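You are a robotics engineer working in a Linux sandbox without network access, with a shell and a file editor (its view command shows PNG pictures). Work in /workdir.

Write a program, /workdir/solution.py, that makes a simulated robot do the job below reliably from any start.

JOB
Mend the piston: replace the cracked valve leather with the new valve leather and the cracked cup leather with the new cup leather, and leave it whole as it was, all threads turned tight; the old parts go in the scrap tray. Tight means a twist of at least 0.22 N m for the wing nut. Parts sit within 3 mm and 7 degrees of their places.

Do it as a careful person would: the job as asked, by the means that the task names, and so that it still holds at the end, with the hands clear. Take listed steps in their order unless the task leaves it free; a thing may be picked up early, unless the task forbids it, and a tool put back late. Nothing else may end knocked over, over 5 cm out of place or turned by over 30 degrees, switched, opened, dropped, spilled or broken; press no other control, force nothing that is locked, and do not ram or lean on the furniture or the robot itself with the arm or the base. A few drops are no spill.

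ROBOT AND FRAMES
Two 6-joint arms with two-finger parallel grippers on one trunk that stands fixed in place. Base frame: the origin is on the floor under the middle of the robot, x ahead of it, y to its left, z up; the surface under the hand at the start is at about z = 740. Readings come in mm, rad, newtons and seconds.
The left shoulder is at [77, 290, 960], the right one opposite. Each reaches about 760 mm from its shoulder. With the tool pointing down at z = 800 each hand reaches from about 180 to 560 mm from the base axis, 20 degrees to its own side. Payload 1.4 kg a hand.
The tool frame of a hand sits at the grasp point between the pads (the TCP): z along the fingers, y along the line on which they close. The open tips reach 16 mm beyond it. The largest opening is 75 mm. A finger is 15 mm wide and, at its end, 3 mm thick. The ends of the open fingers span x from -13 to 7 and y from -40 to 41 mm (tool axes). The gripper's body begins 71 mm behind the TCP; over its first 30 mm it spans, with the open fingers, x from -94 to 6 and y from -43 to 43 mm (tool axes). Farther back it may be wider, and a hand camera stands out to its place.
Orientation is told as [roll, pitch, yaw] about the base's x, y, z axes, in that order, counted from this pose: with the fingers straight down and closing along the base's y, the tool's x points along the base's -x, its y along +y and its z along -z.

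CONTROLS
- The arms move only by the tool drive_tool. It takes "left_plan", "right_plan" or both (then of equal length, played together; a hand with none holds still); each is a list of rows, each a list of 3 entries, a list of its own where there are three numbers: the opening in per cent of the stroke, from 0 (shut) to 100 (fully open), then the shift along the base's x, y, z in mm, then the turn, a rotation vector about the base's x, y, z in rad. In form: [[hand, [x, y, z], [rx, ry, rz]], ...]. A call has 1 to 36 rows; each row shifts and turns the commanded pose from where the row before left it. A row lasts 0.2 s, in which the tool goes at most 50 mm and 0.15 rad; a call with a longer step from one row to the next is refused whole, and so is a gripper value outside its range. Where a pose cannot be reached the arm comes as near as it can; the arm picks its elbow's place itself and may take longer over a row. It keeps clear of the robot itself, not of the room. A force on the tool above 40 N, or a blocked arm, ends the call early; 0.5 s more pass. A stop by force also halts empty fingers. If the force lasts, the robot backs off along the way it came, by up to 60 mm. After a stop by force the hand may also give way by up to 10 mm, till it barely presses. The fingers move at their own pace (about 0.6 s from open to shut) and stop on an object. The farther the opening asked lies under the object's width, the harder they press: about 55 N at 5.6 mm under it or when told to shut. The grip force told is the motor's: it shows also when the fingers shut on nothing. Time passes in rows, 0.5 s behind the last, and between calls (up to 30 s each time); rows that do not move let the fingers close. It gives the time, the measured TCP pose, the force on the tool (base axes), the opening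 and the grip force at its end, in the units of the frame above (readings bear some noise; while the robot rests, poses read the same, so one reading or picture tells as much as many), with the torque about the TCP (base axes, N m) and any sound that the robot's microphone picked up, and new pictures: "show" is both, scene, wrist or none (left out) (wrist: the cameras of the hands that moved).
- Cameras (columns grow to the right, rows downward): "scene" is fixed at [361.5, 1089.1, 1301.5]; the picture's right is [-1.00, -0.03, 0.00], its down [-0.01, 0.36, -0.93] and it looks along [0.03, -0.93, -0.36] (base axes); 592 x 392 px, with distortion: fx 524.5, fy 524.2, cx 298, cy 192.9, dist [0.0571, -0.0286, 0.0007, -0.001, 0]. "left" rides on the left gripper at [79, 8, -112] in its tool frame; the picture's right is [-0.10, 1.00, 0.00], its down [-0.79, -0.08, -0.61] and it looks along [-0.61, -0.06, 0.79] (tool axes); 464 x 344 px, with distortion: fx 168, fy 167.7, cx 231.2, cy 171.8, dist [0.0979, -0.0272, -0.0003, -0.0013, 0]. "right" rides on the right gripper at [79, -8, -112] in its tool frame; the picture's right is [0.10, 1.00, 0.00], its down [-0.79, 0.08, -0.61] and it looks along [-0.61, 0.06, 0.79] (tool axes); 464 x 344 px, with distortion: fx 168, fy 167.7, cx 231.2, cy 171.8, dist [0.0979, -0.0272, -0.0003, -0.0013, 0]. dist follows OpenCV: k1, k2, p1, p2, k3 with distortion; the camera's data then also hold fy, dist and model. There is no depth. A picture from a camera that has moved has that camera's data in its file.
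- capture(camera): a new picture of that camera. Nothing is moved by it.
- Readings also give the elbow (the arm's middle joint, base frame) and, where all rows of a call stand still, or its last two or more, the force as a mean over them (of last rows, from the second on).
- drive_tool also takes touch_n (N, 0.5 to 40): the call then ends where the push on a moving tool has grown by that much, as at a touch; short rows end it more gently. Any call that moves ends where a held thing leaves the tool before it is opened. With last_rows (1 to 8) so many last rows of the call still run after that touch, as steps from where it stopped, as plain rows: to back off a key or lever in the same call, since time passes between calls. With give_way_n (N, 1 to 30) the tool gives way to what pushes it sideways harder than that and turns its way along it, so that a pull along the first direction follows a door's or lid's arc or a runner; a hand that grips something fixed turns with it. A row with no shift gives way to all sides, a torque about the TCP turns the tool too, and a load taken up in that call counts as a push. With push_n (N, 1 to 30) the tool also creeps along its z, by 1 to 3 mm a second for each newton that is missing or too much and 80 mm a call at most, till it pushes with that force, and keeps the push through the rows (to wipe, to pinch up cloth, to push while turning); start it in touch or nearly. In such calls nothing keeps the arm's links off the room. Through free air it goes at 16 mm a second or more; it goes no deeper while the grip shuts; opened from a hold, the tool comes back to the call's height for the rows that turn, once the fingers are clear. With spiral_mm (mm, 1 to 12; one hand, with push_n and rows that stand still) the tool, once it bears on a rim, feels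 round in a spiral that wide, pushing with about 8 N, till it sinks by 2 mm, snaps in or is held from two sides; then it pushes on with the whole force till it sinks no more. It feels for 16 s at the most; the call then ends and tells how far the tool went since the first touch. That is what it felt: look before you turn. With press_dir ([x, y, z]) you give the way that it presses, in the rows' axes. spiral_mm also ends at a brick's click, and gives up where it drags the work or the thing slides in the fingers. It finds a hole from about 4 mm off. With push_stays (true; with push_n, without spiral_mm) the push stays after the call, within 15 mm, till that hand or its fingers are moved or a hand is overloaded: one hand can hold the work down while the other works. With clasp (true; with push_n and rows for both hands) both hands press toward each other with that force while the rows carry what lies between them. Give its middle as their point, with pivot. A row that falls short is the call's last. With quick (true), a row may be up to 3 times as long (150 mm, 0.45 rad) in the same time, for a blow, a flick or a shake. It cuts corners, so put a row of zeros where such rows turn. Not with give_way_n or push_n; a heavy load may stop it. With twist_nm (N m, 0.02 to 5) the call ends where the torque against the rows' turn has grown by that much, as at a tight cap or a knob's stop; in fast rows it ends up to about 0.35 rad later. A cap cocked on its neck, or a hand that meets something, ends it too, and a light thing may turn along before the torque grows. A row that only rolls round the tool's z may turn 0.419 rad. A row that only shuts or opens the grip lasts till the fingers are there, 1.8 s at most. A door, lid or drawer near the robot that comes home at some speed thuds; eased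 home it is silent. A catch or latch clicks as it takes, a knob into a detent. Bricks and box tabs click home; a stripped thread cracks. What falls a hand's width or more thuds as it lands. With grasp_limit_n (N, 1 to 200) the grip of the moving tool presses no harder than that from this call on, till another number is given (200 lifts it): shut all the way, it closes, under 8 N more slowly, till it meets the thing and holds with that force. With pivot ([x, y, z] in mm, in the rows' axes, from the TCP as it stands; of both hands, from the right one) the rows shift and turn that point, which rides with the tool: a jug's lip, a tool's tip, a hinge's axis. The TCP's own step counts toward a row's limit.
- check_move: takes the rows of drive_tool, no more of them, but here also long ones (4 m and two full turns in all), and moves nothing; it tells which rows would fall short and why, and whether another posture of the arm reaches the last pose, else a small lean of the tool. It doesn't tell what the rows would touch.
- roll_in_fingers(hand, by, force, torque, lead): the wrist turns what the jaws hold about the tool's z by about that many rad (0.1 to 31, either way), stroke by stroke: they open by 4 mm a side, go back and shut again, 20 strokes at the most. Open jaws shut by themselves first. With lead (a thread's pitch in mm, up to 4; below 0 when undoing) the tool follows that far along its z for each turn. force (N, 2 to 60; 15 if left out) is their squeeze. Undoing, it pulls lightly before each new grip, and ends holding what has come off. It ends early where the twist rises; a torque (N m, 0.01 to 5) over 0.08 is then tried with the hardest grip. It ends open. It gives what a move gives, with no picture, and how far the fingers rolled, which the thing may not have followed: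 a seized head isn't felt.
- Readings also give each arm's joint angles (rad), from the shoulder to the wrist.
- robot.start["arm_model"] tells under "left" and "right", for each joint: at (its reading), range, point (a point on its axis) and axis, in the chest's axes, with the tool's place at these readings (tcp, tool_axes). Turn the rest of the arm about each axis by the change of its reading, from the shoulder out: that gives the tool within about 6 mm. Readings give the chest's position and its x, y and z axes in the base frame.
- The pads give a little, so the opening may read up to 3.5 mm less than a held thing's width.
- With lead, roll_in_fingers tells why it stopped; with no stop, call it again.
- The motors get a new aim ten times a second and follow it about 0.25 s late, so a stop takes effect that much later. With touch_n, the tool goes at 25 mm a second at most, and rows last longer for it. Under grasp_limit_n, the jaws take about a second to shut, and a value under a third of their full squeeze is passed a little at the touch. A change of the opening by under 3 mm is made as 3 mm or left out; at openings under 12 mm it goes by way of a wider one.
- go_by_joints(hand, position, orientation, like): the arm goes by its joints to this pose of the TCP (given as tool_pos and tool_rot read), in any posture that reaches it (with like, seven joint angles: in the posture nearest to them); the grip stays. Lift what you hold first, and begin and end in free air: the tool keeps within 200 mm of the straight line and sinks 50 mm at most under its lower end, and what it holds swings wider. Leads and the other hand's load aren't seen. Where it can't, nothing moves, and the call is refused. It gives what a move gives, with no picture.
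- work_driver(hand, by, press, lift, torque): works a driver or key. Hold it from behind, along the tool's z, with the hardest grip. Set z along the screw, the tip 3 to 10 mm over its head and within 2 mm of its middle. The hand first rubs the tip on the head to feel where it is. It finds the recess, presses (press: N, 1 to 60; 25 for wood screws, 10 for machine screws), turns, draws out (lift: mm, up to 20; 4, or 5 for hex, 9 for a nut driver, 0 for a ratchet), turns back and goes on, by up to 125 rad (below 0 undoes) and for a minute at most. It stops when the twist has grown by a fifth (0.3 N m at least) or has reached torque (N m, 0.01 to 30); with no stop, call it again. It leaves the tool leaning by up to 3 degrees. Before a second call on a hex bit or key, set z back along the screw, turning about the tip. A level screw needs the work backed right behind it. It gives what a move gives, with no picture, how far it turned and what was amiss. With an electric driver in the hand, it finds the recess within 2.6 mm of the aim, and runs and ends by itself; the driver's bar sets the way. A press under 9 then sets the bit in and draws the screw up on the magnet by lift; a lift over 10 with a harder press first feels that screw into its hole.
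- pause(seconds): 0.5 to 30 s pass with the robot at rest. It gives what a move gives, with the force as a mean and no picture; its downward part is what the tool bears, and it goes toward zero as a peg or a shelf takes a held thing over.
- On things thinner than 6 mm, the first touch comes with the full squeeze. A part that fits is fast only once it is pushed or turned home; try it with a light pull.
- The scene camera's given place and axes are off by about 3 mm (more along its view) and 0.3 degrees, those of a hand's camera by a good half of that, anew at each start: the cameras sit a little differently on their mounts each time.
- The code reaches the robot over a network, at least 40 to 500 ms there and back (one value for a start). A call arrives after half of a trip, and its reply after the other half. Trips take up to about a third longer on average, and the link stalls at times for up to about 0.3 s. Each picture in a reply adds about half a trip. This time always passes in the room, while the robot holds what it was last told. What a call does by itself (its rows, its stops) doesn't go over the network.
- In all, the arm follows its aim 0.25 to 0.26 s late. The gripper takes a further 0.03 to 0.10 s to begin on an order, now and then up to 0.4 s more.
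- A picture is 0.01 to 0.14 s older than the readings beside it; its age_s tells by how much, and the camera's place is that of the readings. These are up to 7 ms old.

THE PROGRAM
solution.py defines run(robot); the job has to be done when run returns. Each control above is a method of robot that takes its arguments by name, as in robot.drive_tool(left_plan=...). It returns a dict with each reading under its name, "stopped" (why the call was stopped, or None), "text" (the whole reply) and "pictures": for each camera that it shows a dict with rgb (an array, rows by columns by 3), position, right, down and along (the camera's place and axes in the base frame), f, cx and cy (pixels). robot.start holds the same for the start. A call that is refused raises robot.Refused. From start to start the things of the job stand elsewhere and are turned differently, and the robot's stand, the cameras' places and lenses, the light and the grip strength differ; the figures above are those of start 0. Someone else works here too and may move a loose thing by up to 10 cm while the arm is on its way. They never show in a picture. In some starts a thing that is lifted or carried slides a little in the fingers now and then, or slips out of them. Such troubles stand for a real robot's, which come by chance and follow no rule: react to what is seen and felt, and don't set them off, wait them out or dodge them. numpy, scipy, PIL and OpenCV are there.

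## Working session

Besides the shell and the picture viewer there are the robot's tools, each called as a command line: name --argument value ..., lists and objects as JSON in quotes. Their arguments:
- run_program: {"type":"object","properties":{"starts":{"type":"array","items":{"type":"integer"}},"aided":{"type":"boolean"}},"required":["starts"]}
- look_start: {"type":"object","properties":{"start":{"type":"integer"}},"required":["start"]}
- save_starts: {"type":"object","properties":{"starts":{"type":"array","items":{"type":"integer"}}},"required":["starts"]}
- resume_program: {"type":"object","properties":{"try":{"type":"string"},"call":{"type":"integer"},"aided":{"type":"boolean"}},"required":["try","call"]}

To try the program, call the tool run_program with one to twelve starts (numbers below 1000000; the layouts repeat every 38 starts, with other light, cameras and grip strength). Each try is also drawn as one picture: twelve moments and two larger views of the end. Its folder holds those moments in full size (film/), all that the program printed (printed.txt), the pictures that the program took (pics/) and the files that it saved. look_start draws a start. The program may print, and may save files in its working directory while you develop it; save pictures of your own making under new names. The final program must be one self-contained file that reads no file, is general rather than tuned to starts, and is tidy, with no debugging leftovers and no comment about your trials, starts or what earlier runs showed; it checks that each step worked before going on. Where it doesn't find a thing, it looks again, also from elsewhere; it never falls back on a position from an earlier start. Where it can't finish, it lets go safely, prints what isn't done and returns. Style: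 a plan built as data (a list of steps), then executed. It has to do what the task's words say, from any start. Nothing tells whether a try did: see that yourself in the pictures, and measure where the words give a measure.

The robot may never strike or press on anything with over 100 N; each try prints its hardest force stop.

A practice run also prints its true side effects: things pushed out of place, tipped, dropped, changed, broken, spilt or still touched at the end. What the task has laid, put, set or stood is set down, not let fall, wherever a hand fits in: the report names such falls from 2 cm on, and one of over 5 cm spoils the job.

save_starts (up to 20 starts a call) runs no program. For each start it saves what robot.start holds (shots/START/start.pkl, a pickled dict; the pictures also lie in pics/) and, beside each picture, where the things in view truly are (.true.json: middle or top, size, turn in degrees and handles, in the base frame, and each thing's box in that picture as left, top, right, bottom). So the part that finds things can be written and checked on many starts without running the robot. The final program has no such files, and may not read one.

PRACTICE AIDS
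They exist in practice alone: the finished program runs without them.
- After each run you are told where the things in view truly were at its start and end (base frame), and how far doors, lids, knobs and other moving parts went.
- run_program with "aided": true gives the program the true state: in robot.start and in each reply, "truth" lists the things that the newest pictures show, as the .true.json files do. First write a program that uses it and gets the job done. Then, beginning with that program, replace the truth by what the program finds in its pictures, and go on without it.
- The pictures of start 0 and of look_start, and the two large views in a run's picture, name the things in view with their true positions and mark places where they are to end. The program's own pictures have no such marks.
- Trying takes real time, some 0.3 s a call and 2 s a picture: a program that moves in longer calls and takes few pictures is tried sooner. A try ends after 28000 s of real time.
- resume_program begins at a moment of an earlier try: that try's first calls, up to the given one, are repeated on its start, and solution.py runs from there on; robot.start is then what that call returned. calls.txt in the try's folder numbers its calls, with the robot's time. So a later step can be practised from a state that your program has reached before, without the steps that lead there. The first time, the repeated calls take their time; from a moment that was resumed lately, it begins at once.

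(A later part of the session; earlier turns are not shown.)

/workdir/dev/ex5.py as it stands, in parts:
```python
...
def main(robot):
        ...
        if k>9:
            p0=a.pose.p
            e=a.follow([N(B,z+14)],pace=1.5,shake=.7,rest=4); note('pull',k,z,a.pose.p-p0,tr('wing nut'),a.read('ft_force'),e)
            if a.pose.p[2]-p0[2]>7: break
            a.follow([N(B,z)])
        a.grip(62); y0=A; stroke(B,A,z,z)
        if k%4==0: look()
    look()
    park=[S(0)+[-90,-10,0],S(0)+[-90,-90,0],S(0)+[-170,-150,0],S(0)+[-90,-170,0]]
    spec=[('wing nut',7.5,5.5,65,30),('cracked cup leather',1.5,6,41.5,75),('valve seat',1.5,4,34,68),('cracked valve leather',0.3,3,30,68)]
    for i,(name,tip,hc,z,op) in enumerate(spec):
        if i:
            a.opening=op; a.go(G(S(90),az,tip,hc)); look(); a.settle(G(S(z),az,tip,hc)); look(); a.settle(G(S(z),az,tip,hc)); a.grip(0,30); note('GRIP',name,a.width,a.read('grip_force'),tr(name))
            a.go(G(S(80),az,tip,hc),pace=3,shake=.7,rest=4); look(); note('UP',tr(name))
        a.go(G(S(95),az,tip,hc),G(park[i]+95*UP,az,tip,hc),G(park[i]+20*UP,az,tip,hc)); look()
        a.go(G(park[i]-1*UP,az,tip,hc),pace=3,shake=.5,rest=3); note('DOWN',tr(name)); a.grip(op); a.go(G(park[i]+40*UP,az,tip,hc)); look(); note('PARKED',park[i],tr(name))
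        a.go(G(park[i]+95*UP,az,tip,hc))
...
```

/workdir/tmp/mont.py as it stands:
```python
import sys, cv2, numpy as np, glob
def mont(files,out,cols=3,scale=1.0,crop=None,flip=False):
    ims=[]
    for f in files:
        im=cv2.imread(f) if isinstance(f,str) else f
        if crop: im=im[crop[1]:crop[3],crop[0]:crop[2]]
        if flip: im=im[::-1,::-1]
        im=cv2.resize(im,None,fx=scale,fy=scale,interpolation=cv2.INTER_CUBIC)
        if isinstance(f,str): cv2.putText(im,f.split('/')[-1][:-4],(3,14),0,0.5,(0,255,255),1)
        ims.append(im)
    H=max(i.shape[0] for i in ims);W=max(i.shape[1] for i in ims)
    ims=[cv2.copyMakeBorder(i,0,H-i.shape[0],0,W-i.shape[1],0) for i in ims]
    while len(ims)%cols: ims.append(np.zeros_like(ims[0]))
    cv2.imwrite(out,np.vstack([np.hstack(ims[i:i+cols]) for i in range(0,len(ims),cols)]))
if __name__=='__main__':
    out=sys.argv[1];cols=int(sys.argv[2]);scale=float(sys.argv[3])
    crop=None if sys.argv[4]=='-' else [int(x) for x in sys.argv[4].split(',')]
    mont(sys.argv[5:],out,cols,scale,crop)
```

run_program --starts '[22,3,40,78]' --aided true

```text
start 22: the program ran to its end; ended at 248 s after 128 calls; force stops 0; side effects: piston seat is still touched; picture: runs/010_start22/film.png
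truly, at the start (base frame, mm): new valve leather middle [451.0, 158.0, 772.0], turned -91.0 degrees; new cup leather middle [334.0, 142.0, 747.0], turned 80.0 degrees; wing nut middle [435.0, -20.0, 808.0], turned -90.0 degrees; cracked cup leather middle [435.0, -20.0, 789.0], turned -90.0 degrees; scrap tray top [455.0, -205.0, 744.0], turned -90.0 degrees; peg board middle [493.0, 157.0, 759.0], turned -91.0 degrees; scrap tray middle [455.0, -205.0, 754.0], turned -90.0 degrees
truly, at the end (base frame, mm): new valve leather middle [451.0, 158.0, 772.0], turned -91.0 degrees; valve seat middle [262.0, -173.0, 767.0], turned -90.0 degrees; new cup leather middle [334.0, 142.0, 747.0], turned 80.0 degrees; wing nut middle [344.0, -31.0, 752.0], turned -144.0 degrees; cracked valve leather middle [435.0, -20.0, 772.0], turned -90.0 degrees; cracked cup leather middle [345.0, -110.0, 747.0], turned -90.0 degrees; scrap tray top [455.0, -205.0, 744.0], turned -90.0 degrees; scrap tray middle [455.0, -205.0, 754.0], turned -90.0 degrees; peg board middle [493.0, 157.0, 759.0], turned -91.0 degrees
^^^^^^^^
  File "solution.py", line 624, in go
    raise Trouble(f"the {self.side} arm was held up ({ended})")
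<run_path>.Trouble: the right arm was held up (right hand out of reach, approached as far as the arm can: row 3 (row 3: the arm would meet the robot's body; short by 4.0 mm and 0.017 rad))

start 3: the program ran to its end; ended at 269 s after 129 calls; force stops 0; side effects: piston seat is still touched; picture: runs/010_start3/film.png
truly, at the start (base frame, mm): new valve leather middle [383.0, 196.0, 772.0], turned -69.0 degrees; valve seat middle [435.0, -20.0, 783.0], turned -90.0 degrees; new cup leather middle [514.0, 72.0, 747.0], turned -45.0 degrees; wing nut middle [435.0, -20.0, 808.0], turned -90.0 degrees; cracked valve leather middle [435.0, -20.0, 772.0], turned -90.0 degrees; cracked cup leather middle [435.0, -20.0, 789.0], turned -90.0 degrees; scrap tray top [455.0, -205.0, 744.0], turned -90.0 degrees; peg board middle [423.0, 211.0, 759.0], turned -69.0 degrees; scrap tray middle [455.0, -205.0, 754.0], turned -90.0 degrees
truly, at the end (base frame, mm): new valve leather middle [383.0, 196.0, 772.0], turned -69.0 degrees; valve seat middle [264.0, -171.0, 764.0], turned -90.0 degrees; new cup leather middle [514.0, 72.0, 747.0], turned -45.0 degrees; wing nut middle [346.0, -30.0, 752.0], turned -144.0 degrees; cracked valve leather middle [435.0, -20.0, 772.0], turned -90.0 degrees; cracked cup leather middle [347.0, -111.0, 747.0], turned -90.0 degrees; scrap tray top [455.0, -205.0, 744.0], turned -90.0 degrees; scrap tray middle [455.0, -205.0, 754.0], turned -90.0 degrees; peg board middle [423.0, 211.0, 759.0], turned -69.0 degrees
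^^^^^^^^
  File "solution.py", line 624, in go
    raise Trouble(f"the {self.side} arm was held up ({ended})")
<run_path>.Trouble: the right arm was held up (right hand out of reach, approached as far as the arm can: row 3 (row 3: the arm would meet the robot's body; short by 4.0 mm and 0.017 rad))

start 40: the program ran to its end; ended at 249 s after 126 calls; force stops 0; side effects: piston seat is still touched; picture: runs/010_start40/film.png
truly, at the start (base frame, mm): new valve leather middle [417.0, 148.0, 772.0], turned -102.0 degrees; valve seat middle [435.0, -70.0, 783.0], turned -90.0 degrees; new cup leather middle [355.0, 225.0, 747.0], turned -74.0 degrees; wing nut middle [435.0, -70.0, 808.0], turned -90.0 degrees; cracked valve leather middle [435.0, -70.0, 772.0], turned -90.0 degrees; cracked cup leather middle [435.0, -70.0, 789.0], turned -90.0 degrees; scrap tray top [455.0, -255.0, 744.0], turned -90.0 degrees; scrap tray middle [455.0, -255.0, 754.0], turned -90.0 degrees; peg board middle [459.0, 139.0, 759.0], turned -102.0 degrees; pump piston leaflet middle [691.0, -201.0, 873.0], turned -92.0 degrees
truly, at the end (base frame, mm): new valve leather middle [417.0, 148.0, 772.0], turned -102.0 degrees; valve seat middle [264.0, -221.0, 778.0], turned -90.0 degrees; new cup leather middle [355.0, 225.0, 747.0], turned -74.0 degrees; wing nut middle [345.0, -81.0, 752.0], turned -150.0 degrees; cracked valve leather middle [435.0, -70.0, 772.0], turned -90.0 degrees; cracked cup leather middle [346.0, -161.0, 747.0], turned -90.0 degrees; scrap tray top [455.0, -255.0, 744.0], turned -90.0 degrees; scrap tray middle [455.0, -255.0, 754.0], turned -90.0 degrees; peg board middle [459.0, 139.0, 759.0], turned -102.0 degrees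; pump piston leaflet middle [691.0, -201.0, 873.0], turned -92.0 degrees
^^^^^^^^
  File "solution.py", line 624, in go
    raise Trouble(f"the {self.side} arm was held up ({ended})")
<run_path>.Trouble: the right arm was held up (right hand out of reach, approached as far as the arm can: row 12 (row 12: the arm would meet the robot's body; short by 8.0 mm and 0.0 rad))

start 78: the program ran to its end; ended at 295 s after 126 calls; force stops 0; side effects: piston seat is still touched; picture: runs/010_start78/film.png
truly, at the start (base frame, mm): new valve leather middle [417.0, 148.0, 772.0], turned -102.0 degrees; valve seat middle [435.0, -70.0, 783.0], turned -90.0 degrees; new cup leather middle [355.0, 225.0, 747.0], turned -74.0 degrees; wing nut middle [435.0, -70.0, 808.0], turned -90.0 degrees; cracked valve leather middle [435.0, -70.0, 772.0], turned -90.0 degrees; cracked cup leather middle [435.0, -70.0, 789.0], turned -90.0 degrees; scrap tray top [455.0, -255.0, 744.0], turned -90.0 degrees; peg board middle [459.0, 139.0, 759.0], turned -102.0 degrees; scrap tray middle [455.0, -255.0, 754.0], turned -90.0 degrees
truly, at the end (base frame, mm): new valve leather middle [417.0, 148.0, 772.0], turned -102.0 degrees; valve seat middle [265.0, -220.0, 779.0], turned -90.0 degrees; new cup leather middle [355.0, 225.0, 747.0], turned -74.0 degrees; wing nut middle [345.0, -80.0, 752.0], turned -149.0 degrees; cracked valve leather middle [435.0, -70.0, 772.0], turned -90.0 degrees; cracked cup leather middle [346.0, -159.0, 747.0], turned -90.0 degrees; scrap tray top [455.0, -255.0, 744.0], turned -90.0 degrees; scrap tray middle [455.0, -255.0, 754.0], turned -90.0 degrees; peg board middle [459.0, 139.0, 759.0], turned -102.0 degrees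; pump piston leaflet middle [691.0, -201.0, 873.0], turned -92.0 degrees
^^^^^^^^
  File "solution.py", line 624, in go
    raise Trouble(f"the {self.side} arm was held up ({ended})")
<run_path>.Trouble: the right arm was held up (right hand out of reach, approached as far as the arm can: row 12 (row 12: the arm would meet the robot's body; short by 9.0 mm and 0.0 rad))
```

```bash
cd /workdir && for s in 22 3 40 78; do echo == $s; grep -n -E "^(pull|GRIP|UP|DOWN|PARKED)" -B1 runs/010_start$s/notes.txt | grep -v '^--' | cut -c1-190 | grep -v piston; done | head -90; ls runs/010_start22/pics/*.png | tail -14; python3 tmp/mont.py tmp/m.png 4 2 112,20,352,220 $(ls runs/010_start22/pics/*.png | tail -12)
```

```text
== 22
94-   #76 t151.9 r 14r g0 d[ 0.  0. 14.] rz0.00  -> [434.5, -23.9, 828.3] F [2.5, 1.0, -3.4] Tz 0.01 w 16.4 53.5  
95:pull 10 63.647305226894495 [-0.41  0.3   1.14] ([435.0, -20.0, 816.0], -54.0, 0, [804.0, 828.0]) [ 2.5  1.  -3.4] None
102-   #83 t167.5 r 14r g0 d[ 0.  0. 14.] rz0.00  -> [433.6, -23.1, 829.9] F [0.2, -0.2, -4.8] Tz 0.03 w 16.4 53.5  
103:pull 11 64.39694711771098 [-1.61  0.6   0.73] ([435.0, -20.0, 816.0], 126.0, 0, [804.0, 828.0]) [ 0.2 -0.2 -4.8] None
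110-   #90 t182.8 r 14r g0 d[ 0.   0.  13.8] rz0.00  -> [433.5, -23.0, 840.6] F [-1.4, -1.1, -0.4] Tz 0.0 w 16.4 53.2  
111:pull 12 65 [-0.37 -0.76 10.5 ] ([433.0, -19.0, 827.0], -54.0, 1, [815.0, 840.0]) [-1.4 -1.1 -0.4] None
117-   #94 t190.3 r 11r g0 d[  1.3   3.4 -21.9] rz0.00  -> [339.9, -31.6, 763.9] F [-0.9, -1.3, 2.6] Tz 0.03 w 16.4 52.7  
118:DOWN ([344.0, -31.0, 752.0], -144.0, 1, [740.0, 765.0])
123:PARKED [350.33 -32.57 740.  ] ([344.0, -31.0, 752.0], -144.0, 0, [740.0, 764.0])
136-   #108 t215.8 r 1r g0 d[0. 0. 0.] rz0.00 {'grasp_limit_n': 30} -> [432.3, -22.1, 799.3] F [-1.2, -0.5, -1.4] Tz -0.01 w 55.8 26.5  
137:GRIP cracked cup leather 55.8 26.5 ([435.0, -20.0, 789.0], -90.0, 0, [782.0, 796.0])
141:UP ([435.0, -20.0, 827.0], -90.0, 0, [819.0, 834.0])
145-   #113 t225.3 r 11r g0 d[ -0.6   0.8 -21.8] rz-0.00  -> [342.7, -111.0, 758.4] F [0.3, -0.6, 0.6] Tz 0.0 w 55.8 25.8  
146:DOWN ([346.0, -110.0, 749.0], -90.0, 0, [742.0, 757.0])
151:PARKED [ 350.33 -112.57  740.  ] ([345.0, -110.0, 747.0], -90.0, 0, [740.0, 754.0])
160-   #123 t239.1 r 1r g0 d[0. 0. 0.] rz0.00 {'grasp_limit_n': 30} -> [432.3, -21.2, 792.0] F [0.3, 0.6, 0.0] Tz 0.05 w 48.0 26.3  
161:GRIP valve seat 48.0 26.3 ([435.0, -20.0, 783.0], -90.0, 0, [774.0, 793.0])
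165:UP ([432.0, -22.0, 823.0], -90.0, 1, [813.0, 832.0])
== 3
95-   #77 t164.6 r 14r g0 d[ 0.1  0.  14. ] rz0.00  -> [435.7, -21.3, 828.6] F [-0.6, 0.7, -2.9] Tz 0.03 w 16.3 60.2  
96:pull 10 63.64449667933206 [-0.61  0.29  0.95] ([435.0, -20.0, 816.0], -55.0, 0, [804.0, 828.0]) [-0.6  0.7 -2.9] None
103-   #84 t181.0 r 14r g0 d[ 0.1  0.  14. ] rz0.00  -> [435.9, -21.9, 829.0] F [-3.4, -1.9, -4.7] Tz -0.07 w 16.3 60.5  
104:pull 11 64.39413857014854 [-0.21 -0.72  0.67] ([435.0, -20.0, 816.0], 125.0, 0, [804.0, 828.0]) [-3.4 -1.9 -4.7] None
111-   #91 t197.7 r 14r g0 d[ 0.1  0.  13.8] rz0.00  -> [434.9, -23.3, 837.8] F [0.5, 0.2, -1.0] Tz -0.01 w 16.3 59.8  
112:pull 12 65 [-2.04 -0.12  8.95] ([433.0, -22.0, 825.0], -55.0, 1, [813.0, 838.0]) [ 0.5  0.2 -1. ] None
118-   #95 t205.8 r 11r g0 d[  2.1   2.5 -22.2] rz-0.00  -> [344.5, -31.4, 763.7] F [1.0, 0.5, -0.5] Tz -0.05 w 16.3 60.1  
119:DOWN ([346.0, -30.0, 752.0], -144.0, 0, [740.0, 764.0])
124:PARKED [350.65 -31.25 740.  ] ([346.0, -30.0, 752.0], -144.0, 0, [740.0, 764.0])
136-   #108 t230.0 r 1r g0 d[0. 0. 0.] rz0.00 {'grasp_limit_n': 30} -> [434.8, -21.4, 799.9] F [1.3, 0.6, 0.1] Tz 0.02 w 55.4 26.8  
137:GRIP cracked cup leather 55.4 26.8 ([435.0, -21.0, 789.0], -90.0, 0, [781.0, 796.0])
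141:UP ([434.0, -20.0, 823.0], -90.0, 0, [815.0, 830.0])
145-   #113 t240.2 r 11r g0 d[ -0.4   1.3 -22.4] rz0.00  -> [346.3, -110.8, 756.8] F [-0.6, 0.7, 1.1] Tz -0.01 w 55.4 27.7  
146:DOWN ([347.0, -111.0, 747.0], -90.0, 0, [740.0, 755.0])
151:PARKED [ 350.65 -111.25  740.  ] ([347.0, -111.0, 747.0], -90.0, 0, [740.0, 754.0])
161-   #124 t258.7 r 1r g0 d[0. 0. 0.] rz0.00 {'grasp_limit_n': 30} -> [434.2, -21.1, 792.5] F [-1.3, -1.5, 0.4] Tz 0.02 w 48.0 27.8  
162:GRIP valve seat 48.0 27.8 ([435.0, -20.0, 784.0], -90.0, 0, [774.0, 793.0])
166:UP ([432.0, -22.0, 822.0], -90.0, 1, [813.0, 832.0])
== 40
92-   #74 t146.7 r 14r g0 d[ 0.  0. 14.] rz0.00  -> [432.3, -76.3, 828.2] F [-2.4, -0.8, -6.1] Tz 0.02 w 16.3 58.7  
93:pull 10 63.62394605437789 [-0.82  0.62  1.25] ([435.0, -70.0, 816.0], -60.0, 0, [804.0, 828.0]) [-2.4 -0.8 -6.1] None
100-   #81 t161.9 r 14r g0 d[ 0.  0. 14.] rz0.00  -> [432.6, -76.1, 828.5] F [0.0, 0.2, -6.3] Tz -0.01 w 16.3 59.1  
101:pull 11 64.37358794519437 [-0.43 -0.09  1.12] ([435.0, -70.0, 816.0], 120.0, 0, [804.0, 828.0]) [ 0.   0.2 -6.3] None
108-   #88 t177.6 r 14r g0 d[ 0.   0.  13.9] rz0.00  -> [432.1, -76.4, 839.2] F [-1.3, -0.7, -2.0] Tz -0.02 w 16.3 58.5  
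109:pull 12 65 [-1.32  0.16 10.45] ([434.0, -71.0, 827.0], -60.0, 1, [815.0, 840.0]) [-1.3 -0.7 -2. ] None
115-   #92 t185.3 r 11r g0 d[  0.9   2.7 -21.4] rz0.01  -> [339.9, -81.2, 763.3] F [-1.1, 0.4, 1.7] Tz -0.01 w 16.3 59.3  
116:DOWN ([345.0, -81.0, 752.0], -150.0, 0, [740.0, 764.0])
121:PARKED [348.53 -83.04 740.  ] ([345.0, -81.0, 752.0], -150.0, 0, [740.0, 764.0])
133-   #105 t208.1 r 1r g0 d[0. 0. 0.] rz0.00 {'grasp_limit_n': 30} -> [432.1, -70.7, 800.2] F [-1.3, -0.8, -0.2] Tz 0.0 w 55.7 27.8  
134:GRIP cracked cup leather 55.7 27.8 ([435.0, -71.0, 789.0], -90.0, 0, [781.0, 796.0])
138:UP ([434.0, -71.0, 823.0], -90.0, 1, [816.0, 831.0])
142-   #110 t217.9 r 11r g0 d[ -0.1   0.1 -22.1] rz-0.00  -> [342.7, -160.0, 757.8] F [0.8, -0.2, 0.8] Tz 0.02 w 55.7 27.6  
143:DOWN ([346.0, -161.0, 747.0], -90.0, 0, [740.0, 755.0])
148:PARKED [ 348.53 -163.04  740.  ] ([346.0, -161.0, 747.0], -90.0, 0, [740.0, 754.0])
160-   #123 t241.3 r 1r g0 d[0. 0. 0.] rz0.00 {'grasp_limit_n': 30} -> [431.3, -70.7, 791.8] F [0.7, 0.3, 1.6] Tz -0.01 w 48.0 29.8  
161:GRIP valve seat 48.0 29.8 ([435.0, -71.0, 783.0], -90.0, 0, [774.0, 792.0])
165:UP ([432.0, -72.0, 823.0], -90.0, 1, [814.0, 833.0])
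== 78
94-   #76 t179.9 r 14r g0 d[ 0.  0. 14.] rz0.00  -> [432.8, -76.7, 828.3] F [-0.7, -1.1, -3.6] Tz 0.0 w 16.3 59.0  
95:pull 10 63.62253769460936 [-1.03  0.73  0.51] ([435.0, -70.0, 816.0], -60.0, 0, [804.0, 828.0]) [-0.7 -1.1 -3.6] None
102-   #83 t197.6 r 14r g0 d[ 0.  0. 14.] rz0.00  -> [433.0, -76.7, 829.6] F [0.8, 0.3, -4.2] Tz -0.03 w 16.2 59.1  
103:pull 11 64.37217958542585 [-0.54  0.22  0.91] ([435.0, -70.0, 816.0], 120.0, 0, [804.0, 828.0]) [ 0.8  0.3 -4.2] None
110-   #90 t215.3 r 14r g0 d[ 0.   0.  13.9] rz0.00  -> [432.5, -76.0, 840.1] F [0.0, -0.1, 0.2] Tz -0.05 w 16.2 59.1  
111:pull 12 65 [-0.82  0.67 12.17] ([434.0, -71.0, 830.0], -60.0, 1, [818.0, 842.0]) [ 0.  -0.1  0.2] None
117-   #94 t224.7 r 11r g0 d[  1.7   2.5 -21.7] rz0.01  -> [339.6, -79.5, 761.9] F [-0.3, 0.4, -0.6] Tz -0.01 w 16.2 59.2  
118:DOWN ([345.0, -80.0, 752.0], -149.0, 0, [740.0, 765.0])
123:PARKED [349.22 -83.17 740.  ] ([345.0, -80.0, 752.0], -149.0, 0, [740.0, 764.0])
134-   #106 t249.2 r 1r g0 d[0. 0. 0.] rz0.00 {'grasp_limit_n': 30} -> [431.5, -70.5, 798.8] F [0.3, -0.2, 1.2] Tz 0.04 w 55.7 28.9  
135:GRIP cracked cup leather 55.7 28.9 ([435.0, -71.0, 789.0], -90.0, 0, [781.0, 796.0])
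139:UP ([434.0, -70.0, 825.0], -90.0, 0, [817.0, 832.0])
143-   #111 t260.9 r 11r g0 d[ -0.3  -0.1 -21.6] rz0.00  -> [342.8, -158.7, 758.0] F [-0.5, -1.2, 0.0] Tz -0.02 w 55.7 29.1  
144:DOWN ([347.0, -159.0, 749.0], -90.0, 0, [741.0, 756.0])
149:PARKED [ 349.22 -163.17  740.  ] ([346.0, -159.0, 747.0], -90.0, 0, [740.0, 754.0])
160-   #123 t285.4 r 1r g0 d[0. 0. 0.] rz0.00 {'grasp_limit_n': 30} -> [430.9, -70.7, 791.3] F [0.1, -0.4, 0.4] Tz -0.01 w 48.1 30.0  
161:GRIP valve seat 48.1 30.0 ([435.0, -70.0, 784.0], -90.0, 0, [774.0, 793.0])
165:UP ([431.0, -72.0, 822.0], -90.0, 1, [813.0, 832.0])
runs/010_start22/pics/060_right.png
runs/010_start22/pics/088_right.png
runs/010_start22/pics/117_right.png
runs/010_start22/pics/120_right.png
runs/010_start22/pics/124_right.png
runs/010_start22/pics/127_right.png
runs/010_start22/pics/133_right.png
runs/010_start22/pics/139_right.png
runs/010_start22/pics/142_right.png
runs/010_start22/pics/146_right.png
runs/010_start22/pics/149_right.png
runs/010_start22/pics/152_right.png
runs/010_start22/pics/156_right.png
runs/010_start22/pics/159_right.png
```

View /workdir/tmp/m.png

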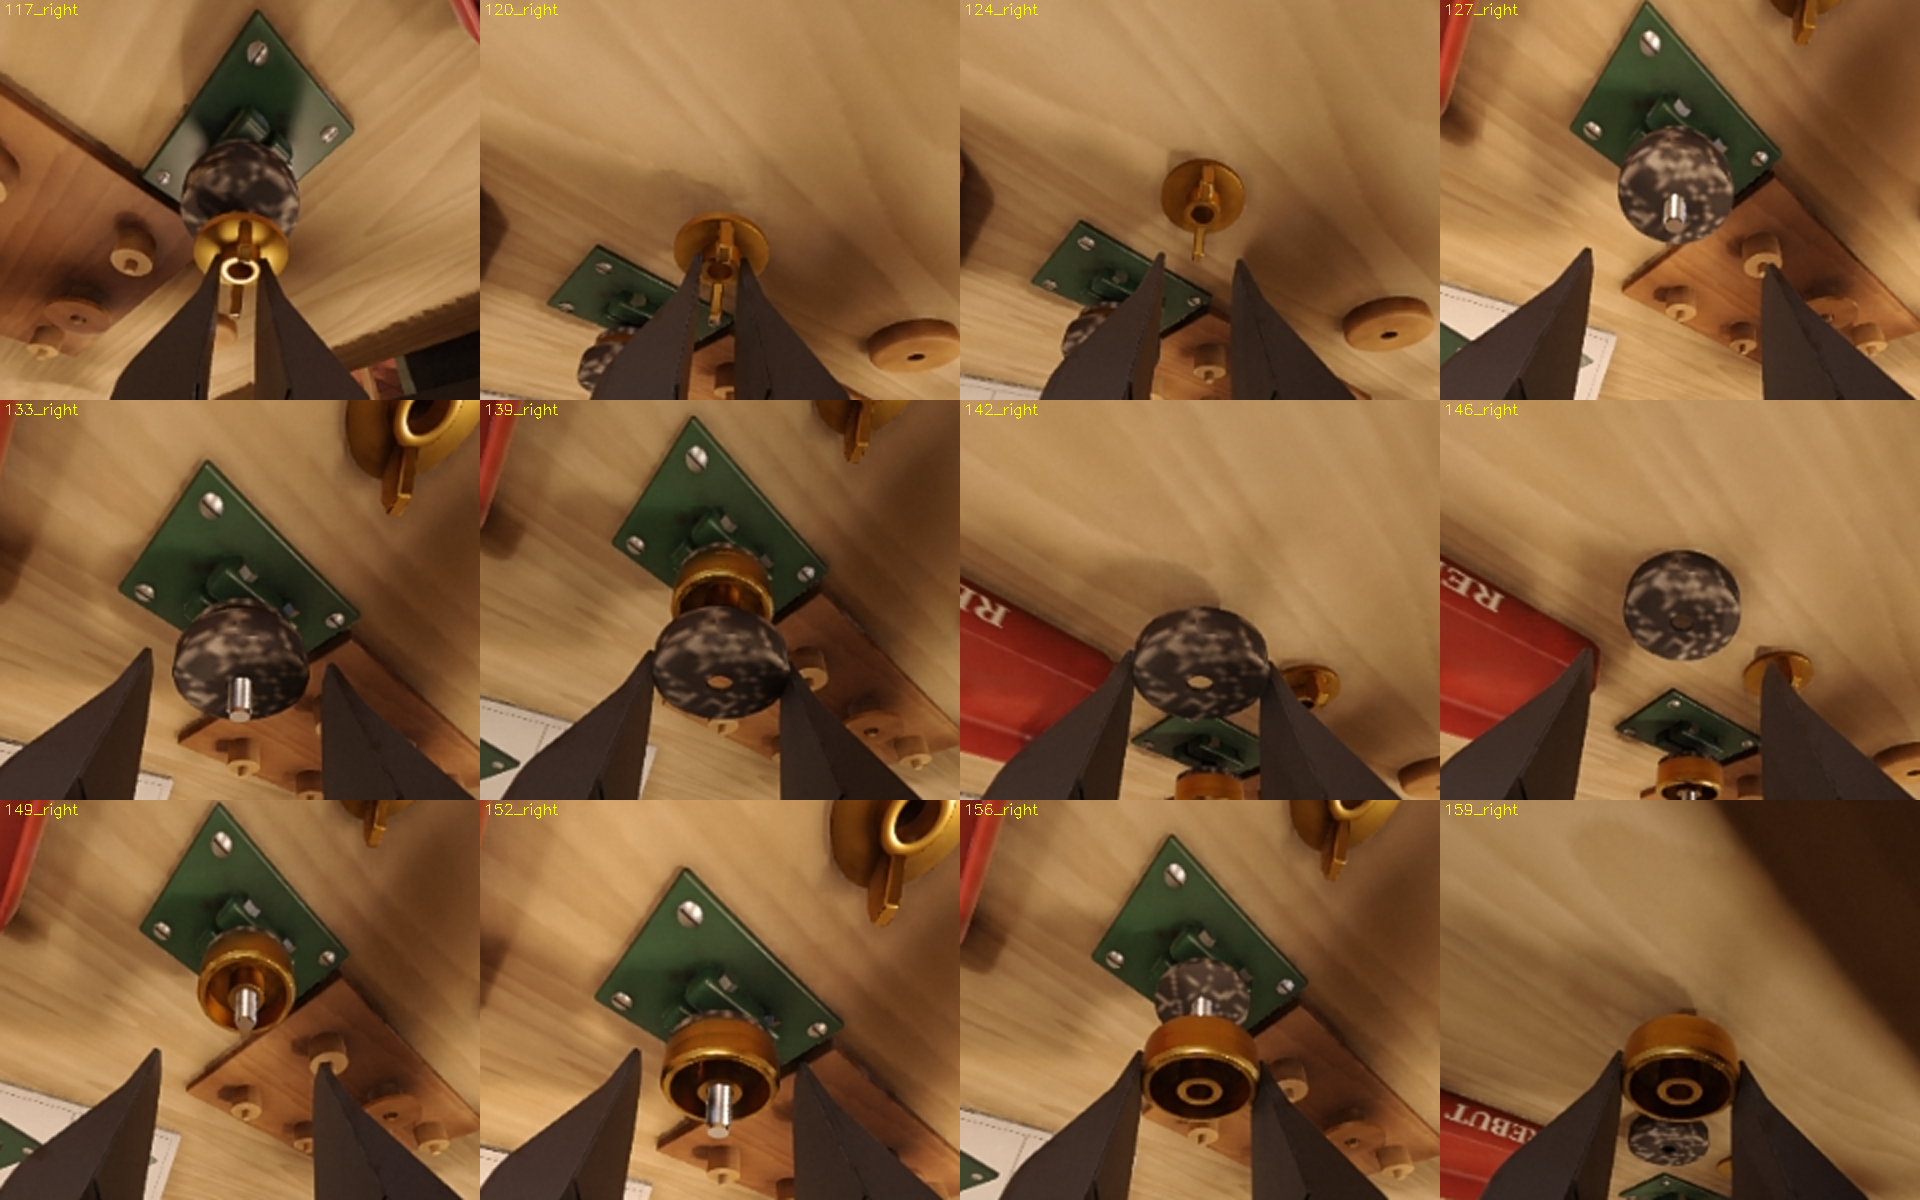

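```bash
cd /workdir && sed -i 's/S(0)+\[-170,-150,0\]/S(0)+[-90,70,0]/' dev/ex5.py; tail -22 runs/010_start22/notes.txt | cut -c1-150 | head -9; cat src/[a-e]_*.py dev/log.py dev/ex5.py > solution.py; echo "run=resumed(main,'/workdir/runs/010_start22/log.pkl',125)" >> solution.py
```

```text
   #122 t237.4 r 12r g68 d[ 0.5  0.4 -0.1] rz-0.00  -> [432.3, -21.3, 791.9] F [0.4, 0.6, 0.0] Tz 0.01 w 67.6 0.0  
   #123 t239.1 r 1r g0 d[0. 0. 0.] rz0.00 {'grasp_limit_n': 30} -> [432.3, -21.2, 792.0] F [0.3, 0.6, 0.0] Tz 0.05 w 48.0 26.3  
GRIP valve seat 48.0 26.3 ([435.0, -20.0, 783.0], -90.0, 0, [774.0, 793.0])
   #124 t243.7 r 20r g0 d[-0.1 -0.2 46. ] rz-0.00  -> [429.6, -23.5, 831.5] F [-1.8, -2.0, -1.7] Tz 0.04 w 48.0 25.3  
   #125 capture right
{"piston's stand": 0.95, 'scrap tray': 0.74, 'peg board': 0.6} [440.   -22.72  -0.  ] [ 5.71 -2.54  0.04 -1.64 -2.03 -0.06] nut ([344.0, -31.0, 752.0]
UP ([432.0, -22.0, 823.0], -90.0, 1, [813.0, 832.0])
   #126 t246.9 r 12r g0 d[-169.8 -149.2  -60. ] rz0.00  -> [260.4, -171.8, 779.4] F [0.5, 0.4, 0.1] Tz 0.02 w 48.0 25.6  
   #127 capture right
```

resume_program --try "010_start22" --call 125 --aided true

```text
start 22: the program ran to its end; ended at 360 s after 59 calls; force stops 0; side effects: none; picture: runs/011_start22/film.png
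truly, at the start (base frame, mm): new valve leather middle [451.0, 158.0, 772.0], turned -91.0 degrees; new cup leather middle [334.0, 142.0, 747.0], turned 80.0 degrees; wing nut middle [435.0, -20.0, 808.0], turned -90.0 degrees; cracked cup leather middle [435.0, -20.0, 789.0], turned -90.0 degrees; scrap tray top [455.0, -205.0, 744.0], turned -90.0 degrees; peg board middle [493.0, 157.0, 759.0], turned -91.0 degrees; scrap tray middle [455.0, -205.0, 754.0], turned -90.0 degrees
truly, at the end (base frame, mm): new valve leather middle [451.0, 158.0, 772.0], turned -91.0 degrees; valve seat middle [345.0, 38.0, 749.0], turned -86.0 degrees; new cup leather middle [334.0, 142.0, 747.0], turned 80.0 degrees; wing nut middle [344.0, -31.0, 752.0], turned -144.0 degrees; cracked valve leather middle [435.0, -20.0, 772.0], turned -91.0 degrees; cracked cup leather middle [345.0, -110.0, 747.0], turned -90.0 degrees; scrap tray top [455.0, -205.0, 744.0], turned -90.0 degrees; peg board middle [493.0, 157.0, 759.0], turned -91.0 degrees; scrap tray middle [455.0, -205.0, 754.0], turned -90.0 degrees; pump piston leaflet middle [781.0, -113.0, 873.0], turned -80.0 degrees
^^^^^^^^^^^^^^^^^^^^^^^^^^^^^^^^^^^^^^^^^^^^^
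  File "solution.py", line 624, in go
    raise Trouble(f"the {self.side} arm was held up ({ended})")
<run_path>.Trouble: the right arm was held up (stopped in row 6 (right hand): the held thing left the tool; the commanded pose is now the measured one)
```

```bash
cd /workdir && sed -n '/#125 /,$p' runs/011_start22/notes.txt | cut -c1-170 | sed 's/ nut (.*//' ; python3 tmp/mont.py tmp/m.png 5 1.6 112,20,352,220 $(ls runs/011_start22/pics/*.png | tail -20)
```

```text
   #125 capture right
{"piston's stand": 0.95, 'scrap tray': 0.74, 'peg board': 0.6} [440.   -22.72  -0.  ] [ 5.71 -2.54  0.04 -1.64 -2.03 -0.06]
UP ([432.0, -22.0, 823.0], -90.0, 1, [813.0, 832.0])
   #126 t250.5 r 8r g0 d[-90.3  68.3 -59.8] rz0.00  -> [338.8, 44.2, 777.3] F [-0.2, 0.4, 0.1] Tz 0.0 w 48.0 25.9  
   #127 capture right
{"piston's stand": 0.84, 'peg board': 0.46} [439.79 -22.7   -0.  ] [ 5.15 -1.59 -0.7  -1.3  -2.24 -0.1 ]
   #128 t253.7 r 10r g0 d[  1.2   0.7 -20.2] rz0.00  -> [341.8, 45.1, 758.5] F [-0.6, 0.1, -0.2] Tz -0.04 w 48.0 31.6  
DOWN ([344.0, 47.0, 749.0], -90.0, 0, [740.0, 758.0])
   #129 t254.9 r 1r g68 d[0. 0. 0.] rz0.00 {'grasp_limit_n': 200} -> [342.0, 46.1, 758.6] F [-0.7, -0.2, 0.2] Tz 0.02 w 67.9 0.1  
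   #130 t255.9 r 2r g68 d[-0.3 -0.2 40.7] rz0.00  -> [340.8, 45.1, 796.2] F [-1.8, -1.3, -0.5] Tz 0.04 w 68.2 0.1  
   #131 capture right
{"piston's stand": 0.87, 'peg board': 0.53} [439.71 -22.72  -0.  ] [ 5.5  -2.08 -0.43 -1.24 -2.19 -0.15]
PARKED [350.33  47.43 740.  ] ([344.0, 47.0, 749.0], -90.0, 0, [740.0, 758.0])
   #132 t257.1 r 2r g68 d[-0.2  0.6 55. ] rz0.00  -> [342.7, 46.6, 850.1] F [0.5, -1.6, -1.4] Tz 0.0 w 68.2 0.1  
   #133 t258.5 r 4r g68 d[ 89.8 -69.   -6.4] rz0.00  -> [433.2, -23.4, 848.6] F [-1.6, -0.4, 0.0] Tz -0.01 w 68.2 0.0  
   #134 capture right
{"piston's stand": 0.95, 'scrap tray': 0.79, 'peg board': 0.55} [439.66 -22.75  -0.  ] [ 5.03 -1.73  0.51 -1.64 -1.95 -0.28]
   #135 t262.9 r 18r g68 d[  0.1  -1.4 -60.7] rz0.00  -> [431.8, -23.8, 787.7] F [-1.3, -0.3, 0.5] Tz -0.02 w 68.2 0.0  
   #136 t265.9 r 12r g68 d[ 0.3  1.  -0.7] rz-0.00  -> [432.6, -22.8, 787.0] F [-1.3, 0.4, 0.3] Tz 0.01 w 68.2 0.1  
   #137 capture right
{"piston's stand": 0.93, 'scrap tray': 0.64, 'peg board': 0.88} [439.7  -22.74  -0.  ] [ 5.21 -2.84  0.41 -1.65 -2.02 -0.29]
   #138 t269.0 r 12r g68 d[-0.2  1.  -0.1] rz0.00  -> [433.1, -21.6, 787.4] F [0.2, -0.1, -0.2] Tz 0.01 w 68.2 0.0  
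   #139 t272.1 r 12r g68 d[-0.4 -0.  -0.3] rz0.00  -> [433.2, -21.6, 787.1] F [0.2, 0.8, -0.1] Tz 0.06 w 68.2 0.1  
   #140 t275.0 r 12r g68 d[-0.4 -0.1 -0.2] rz0.00  -> [431.9, -22.3, 785.5] F [-1.1, -1.3, 0.1] Tz -0.01 w 68.2 0.0  
   #141 t278.0 r 12r g68 d[0.1 0.2 0.5] rz0.00  -> [431.8, -22.0, 786.4] F [-0.2, -0.1, 0.6] Tz -0.03 w 68.2 0.1  
   #142 t279.6 r 1r g0 d[0. 0. 0.] rz0.00 {'grasp_limit_n': 30} -> [432.8, -21.4, 788.2] F [0.8, 1.2, 0.8] Tz -0.03 w 46.5 26.5  
GRIP cracked valve leather 46.5 26.5 ([435.0, -20.0, 772.0], -90.0, 0, [770.0, 775.0])
   #143 t284.4 r 21r g0 d[ 0.1  0.  50.1] rz0.00  -> [431.4, -22.7, 835.1] F [-1.3, -0.3, -0.5] Tz 0.0 w 46.5 26.1  
   #144 capture right
{"piston's stand": 0.96, 'scrap tray': 0.77, 'peg board': 0.6} [439.7  -22.75  -0.  ] [ 5.02 -1.73  0.06 -1.63 -2.08 -0.24]
UP ([434.0, -20.0, 819.0], -90.0, 0, [817.0, 822.0])
   #145 t287.3 r 11r g0 d[ -88.2 -168.7  -59.9] rz-0.00  -> [345.4, -190.4, 779.3] F [0.5, 1.3, 2.6] Tz -0.02 w 46.5 31.5  
   #146 capture right
{"piston's stand": 0.79, 'scrap tray': 0.94} [439.84 -22.7   -0.  ] [ 4.47 -3.26  2.43 -1.97 -1.57  0.05]
   #147 t290.3 r 11r g0 d[ -0.3  -0.5 -23.2] rz-0.00  -> [343.7, -191.4, 755.5] F [-1.8, 0.2, 2.9] Tz 0.01 w 46.5 31.8  
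DOWN ([346.0, -191.0, 742.0], -91.0, 0, [740.0, 745.0])
   #148 t291.3 r 1r g68 d[0. 0. 0.] rz0.00 {'grasp_limit_n': 200} -> [346.3, -192.9, 756.0] F [-1.0, -0.1, 1.0] Tz 0.0 w 68.5 0.0  
   #149 t292.2 r 2r g68 d[-0.1  0.3 41.5] rz0.00  -> [343.0, -192.3, 792.3] F [0.4, -0.4, -1.4] Tz 0.02 w 68.5 0.1  
   #150 capture right
{"piston's stand": 0.84, 'scrap tray': 0.98} [439.86 -22.63  -0.  ] [ 4.94 -4.66  1.92 -2.06 -1.58 -0.31]
PARKED [ 350.33 -192.57  740.  ] ([346.0, -191.0, 742.0], -91.0, 0, [740.0, 744.0])
   #151 t293.4 r 2r g68 d[-0.6  1.  55. ] rz0.01  -> [342.8, -190.7, 846.1] F [-1.1, -0.5, -2.5] Tz -0.03 w 68.5 0.1  
   #152 t295.4 r 7r g68 d[ 88.8 167.6  -4.3] rz0.00  -> [431.6, -22.6, 847.1] F [-4.7, -3.4, -0.9] Tz 0.03 w 68.5 0.0  
   #153 capture right
{"piston's stand": 0.94, 'scrap tray': 0.84, 'peg board': 0.59} [439.87 -22.63  -0.  ] [ 5.83 -2.46  0.6  -1.51 -2.01 -0.32]
   #154 t296.9 r 4r g68 d[ -4.4  -3.1 -12.5] rz-0.00  -> [427.7, -25.9, 830.3] F [3.2, 2.8, -0.6] Tz -0.08 w 68.5 0.1  
   #155 capture right
{"piston's stand": 0.9, 'scrap tray': 0.98, 'peg board': 0.55} [439.87 -22.67  -0.  ] [ 2.82 -3.01  1.52 -1.46 -1.58 -1.  ]
   #156 t299.3 r 8r g68 d[ 8.1  2.4 13.6] rz0.97  -> [435.4, -25.6, 848.0] F [-5.5, -4.3, 1.0] Tz -0.05 w 68.5 0.1  
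   #157 capture right
{"piston's stand": 0.82, 'peg board': 0.6} [439.85 -22.72  -0.  ] [ 6.93 -3.13  1.07 -1.84 -1.95  0.06]
   #158 t303.0 r 15r g68 d[-4.3  2.6 -1.8] rz-1.99  -> [432.5, -22.2, 846.2] F [-4.4, -3.2, -0.7] Tz 0.03 w 68.5 0.0  
   #159 capture right
{"piston's stand": 0.95, 'scrap tray': 0.86, 'peg board': 0.46} [439.85 -22.8   -0.  ] [ 4.57 -0.43  0.45 -1.62 -2.18  0.14]
   #160 t305.8 r 10r g68 d[ -86.6 -170.5  -49. ] rz1.00  -> [344.6, -189.9, 798.6] F [-0.1, 0.6, 0.9] Tz -0.07 w 68.5 0.0  
   #161 capture right
{"piston's stand": 0.89, 'scrap tray': 0.98} [439.96 -22.75  -0.  ] [ 4.03 -3.6   2.64 -1.86 -1.62  0.01]
   #162 t309.7 r 16r g68 d[ -0.3   0.1 -41.6] rz-0.00  -> [343.0, -190.6, 755.8] F [-0.6, 0.4, 0.1] Tz 0.05 w 68.5 0.0  
   #163 t312.7 r 12r g68 d[ 0.7  0.3 -0.4] rz0.00  -> [344.2, -190.2, 755.4] F [0.4, 0.5, -0.8] Tz 0.01 w 68.5 0.1  
   #164 t314.5 r 1r g0 d[0. 0. 0.] rz0.00 {'grasp_limit_n': 30} -> [344.7, -190.7, 755.4] F [-0.7, 0.2, 1.7] Tz 0.0 w 46.5 26.3  
GRIP cracked valve leather 46.5 ([346.0, -191.0, 742.0], -91.0, 0, [740.0, 745.0])
   #165 t317.3 r 11r g0 d[ 88.2 167.6  95.6] rz0.00  -> [431.4, -23.8, 849.4] F [-4.8, -4.0, -0.9] Tz 0.04 w 46.5 26.2  
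   #166 t320.5 r 13r g0 d[ -0.1   0.4 -13.4] rz0.00  -> [432.1, -22.7, 836.6] F [1.3, 1.2, -0.1] Tz 0.0 w 46.5 26.4  
   #167 capture right
{"piston's stand": 0.97, 'scrap tray': 0.8, 'peg board': 0.53} [439.97 -22.76  -0.  ] [ 5.65 -2.02  0.16 -1.62 -2.02 -0.15]
   #168 t323.7 r 12r g0 d[-0.1 -0.1  0.8] rz0.00  -> [431.4, -23.1, 835.4] F [-0.8, -0.1, -0.5] Tz -0.01 w 46.5 26.5  
   #169 t326.6 r 12r g0 d[0.5 0.4 1.7] rz0.00  -> [432.5, -22.5, 839.0] F [0.2, 0.9, 0.6] Tz 0.01 w 46.5 26.3  
   #170 t329.6 r 12r g0 d[-0.2  0.  -0.5] rz0.00  -> [432.0, -22.6, 838.6] F [-0.6, -1.5, 0.1] Tz 0.0 w 46.5 26.2  
OVER ([434.0, -21.0, 823.0], -91.0, 0, [821.0, 825.0])
   #171 t334.2 r 20r g0 d[  0.1   0.1 -15.3] rz0.00  -> [432.5, -21.6, 824.0] F [-0.4, -1.4, 0.3] Tz 0.03 w 46.5 26.8  
   #172 capture right
{"piston's stand": 0.97, 'scrap tray': 0.79, 'peg board': 0.6} [439.97 -22.76  -0.  ] [ 5.45 -2.64  0.5  -1.59 -2.03 -0.2 ]
IN ([434.0, -21.0, 809.0], -91.0, 1, [806.0, 811.0]) [-0.4 -1.4  0.3] [-0.37 -0.82 -1.18]
   #173 t338.4 r 17r g0 d[  0.3   0.6 -38.2] rz0.00  -> [432.6, -19.9, 788.0] F [4.4, 1.9, 0.2] Tz 0.01 w 46.5 26.7  
SEATED ([435.0, -20.0, 772.0], -91.0, 0, [770.0, 775.0]) [-0.19 -1.87 -3.42]
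   #174 t339.4 r 1r g68 d[0. 0. 0.] rz0.00 {'grasp_limit_n': 200} -> [432.2, -21.0, 785.9] F [0.7, 0.5, -0.7] Tz 0.03 w 68.5 0.0  
   #175 t340.6 r 3r g68 d[-0.3 -0.3 67. ] rz-0.00  -> [432.0, -24.0, 848.1] F [-5.7, -3.8, 0.2] Tz -0.06 w 68.5 0.1  
   #176 capture right
{"piston's stand": 0.96, 'scrap tray': 0.84, 'peg board': 0.63} [439.96 -22.77  -0.  ] [ 5.08 -0.58  0.86 -1.54 -2.04 -0.06]
   #177 t342.6 r 6r g68 d[-89.6  66.9 -54.3] rz-0.00  -> [343.0, 45.6, 800.5] F [-0.3, 0.4, 0.9] Tz 0.04 w 68.5 0.0  
   #178 capture right
{"piston's stand": 0.87, 'peg board': 0.53} [439.77 -22.84  -0.  ] [ 4.94 -1.72  0.48 -1.23 -2.2  -0.24]
   #179 t346.4 r 15r g68 d[  0.7   2.7 -39.5] rz0.00  -> [344.0, 48.2, 759.0] F [-0.6, -0.3, 0.5] Tz -0.02 w 68.5 0.0  
   #180 t349.5 r 12r g68 d[-0.8 -0.7 -1. ] rz0.00  -> [342.7, 48.7, 759.0] F [-0.2, 0.1, 0.6] Tz -0.01 w 68.5 0.2  
   #181 t352.5 r 12r g68 d[ 0.2 -1.  -0.9] rz0.00  -> [342.5, 47.5, 758.8] F [-0.5, 0.1, 0.0] Tz -0.04 w 68.5 0.1  
   #182 t355.5 r 12r g68 d[ 0.2 -0.1 -0.5] rz-0.00  -> [343.3, 48.3, 758.4] F [-0.1, -0.3, 0.9] Tz 0.01 w 68.5 0.0  
   #183 t357.2 r 1r g0 d[0. 0. 0.] rz0.00 {'grasp_limit_n': 30} -> [343.2, 48.5, 758.4] F [-1.2, 0.0, 0.8] Tz 0.02 w 48.0 26.3  
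GRIP valve seat 48.0 ([343.0, 48.0, 749.0], -89.0, 0, [740.0, 758.0])
   #184 t359.9 r 8r g0 d[ 89.5 -69.6  94.9] rz-0.00  -> [378.8, 17.9, 849.5] F [4.4, 5.2, 0.0] Tz -0.06 w 9.6 0.1 stopped in row 6 (right hand): the held thing left the t
Traceback (most recent call last):
  File "solution.py", line 689, in run
    try: fn(REC)
         ~~^^^^^
  File "solution.py", line 779, in main
    a.go(G(park[i]+95*UP,az,tip,hc),G(S(95),y,tip,hc)); a.settle(G(S(81),y,tip,hc)); look(); a.settle(G(S(81),y,tip,hc)); note('OVER',tr(name))
    ~~~~^^^^^^^^^^^^^^^^^^^^^^^^^^^^^^^^^^^^^^^^^^^^^^
  File "solution.py", line 624, in go
    raise Trouble(f"the {self.side} arm was held up ({ended})")
<run_path>.Trouble: the right arm was held up (stopped in row 6 (right hand): the held thing left the tool; the commanded pose is now the measured one)
```

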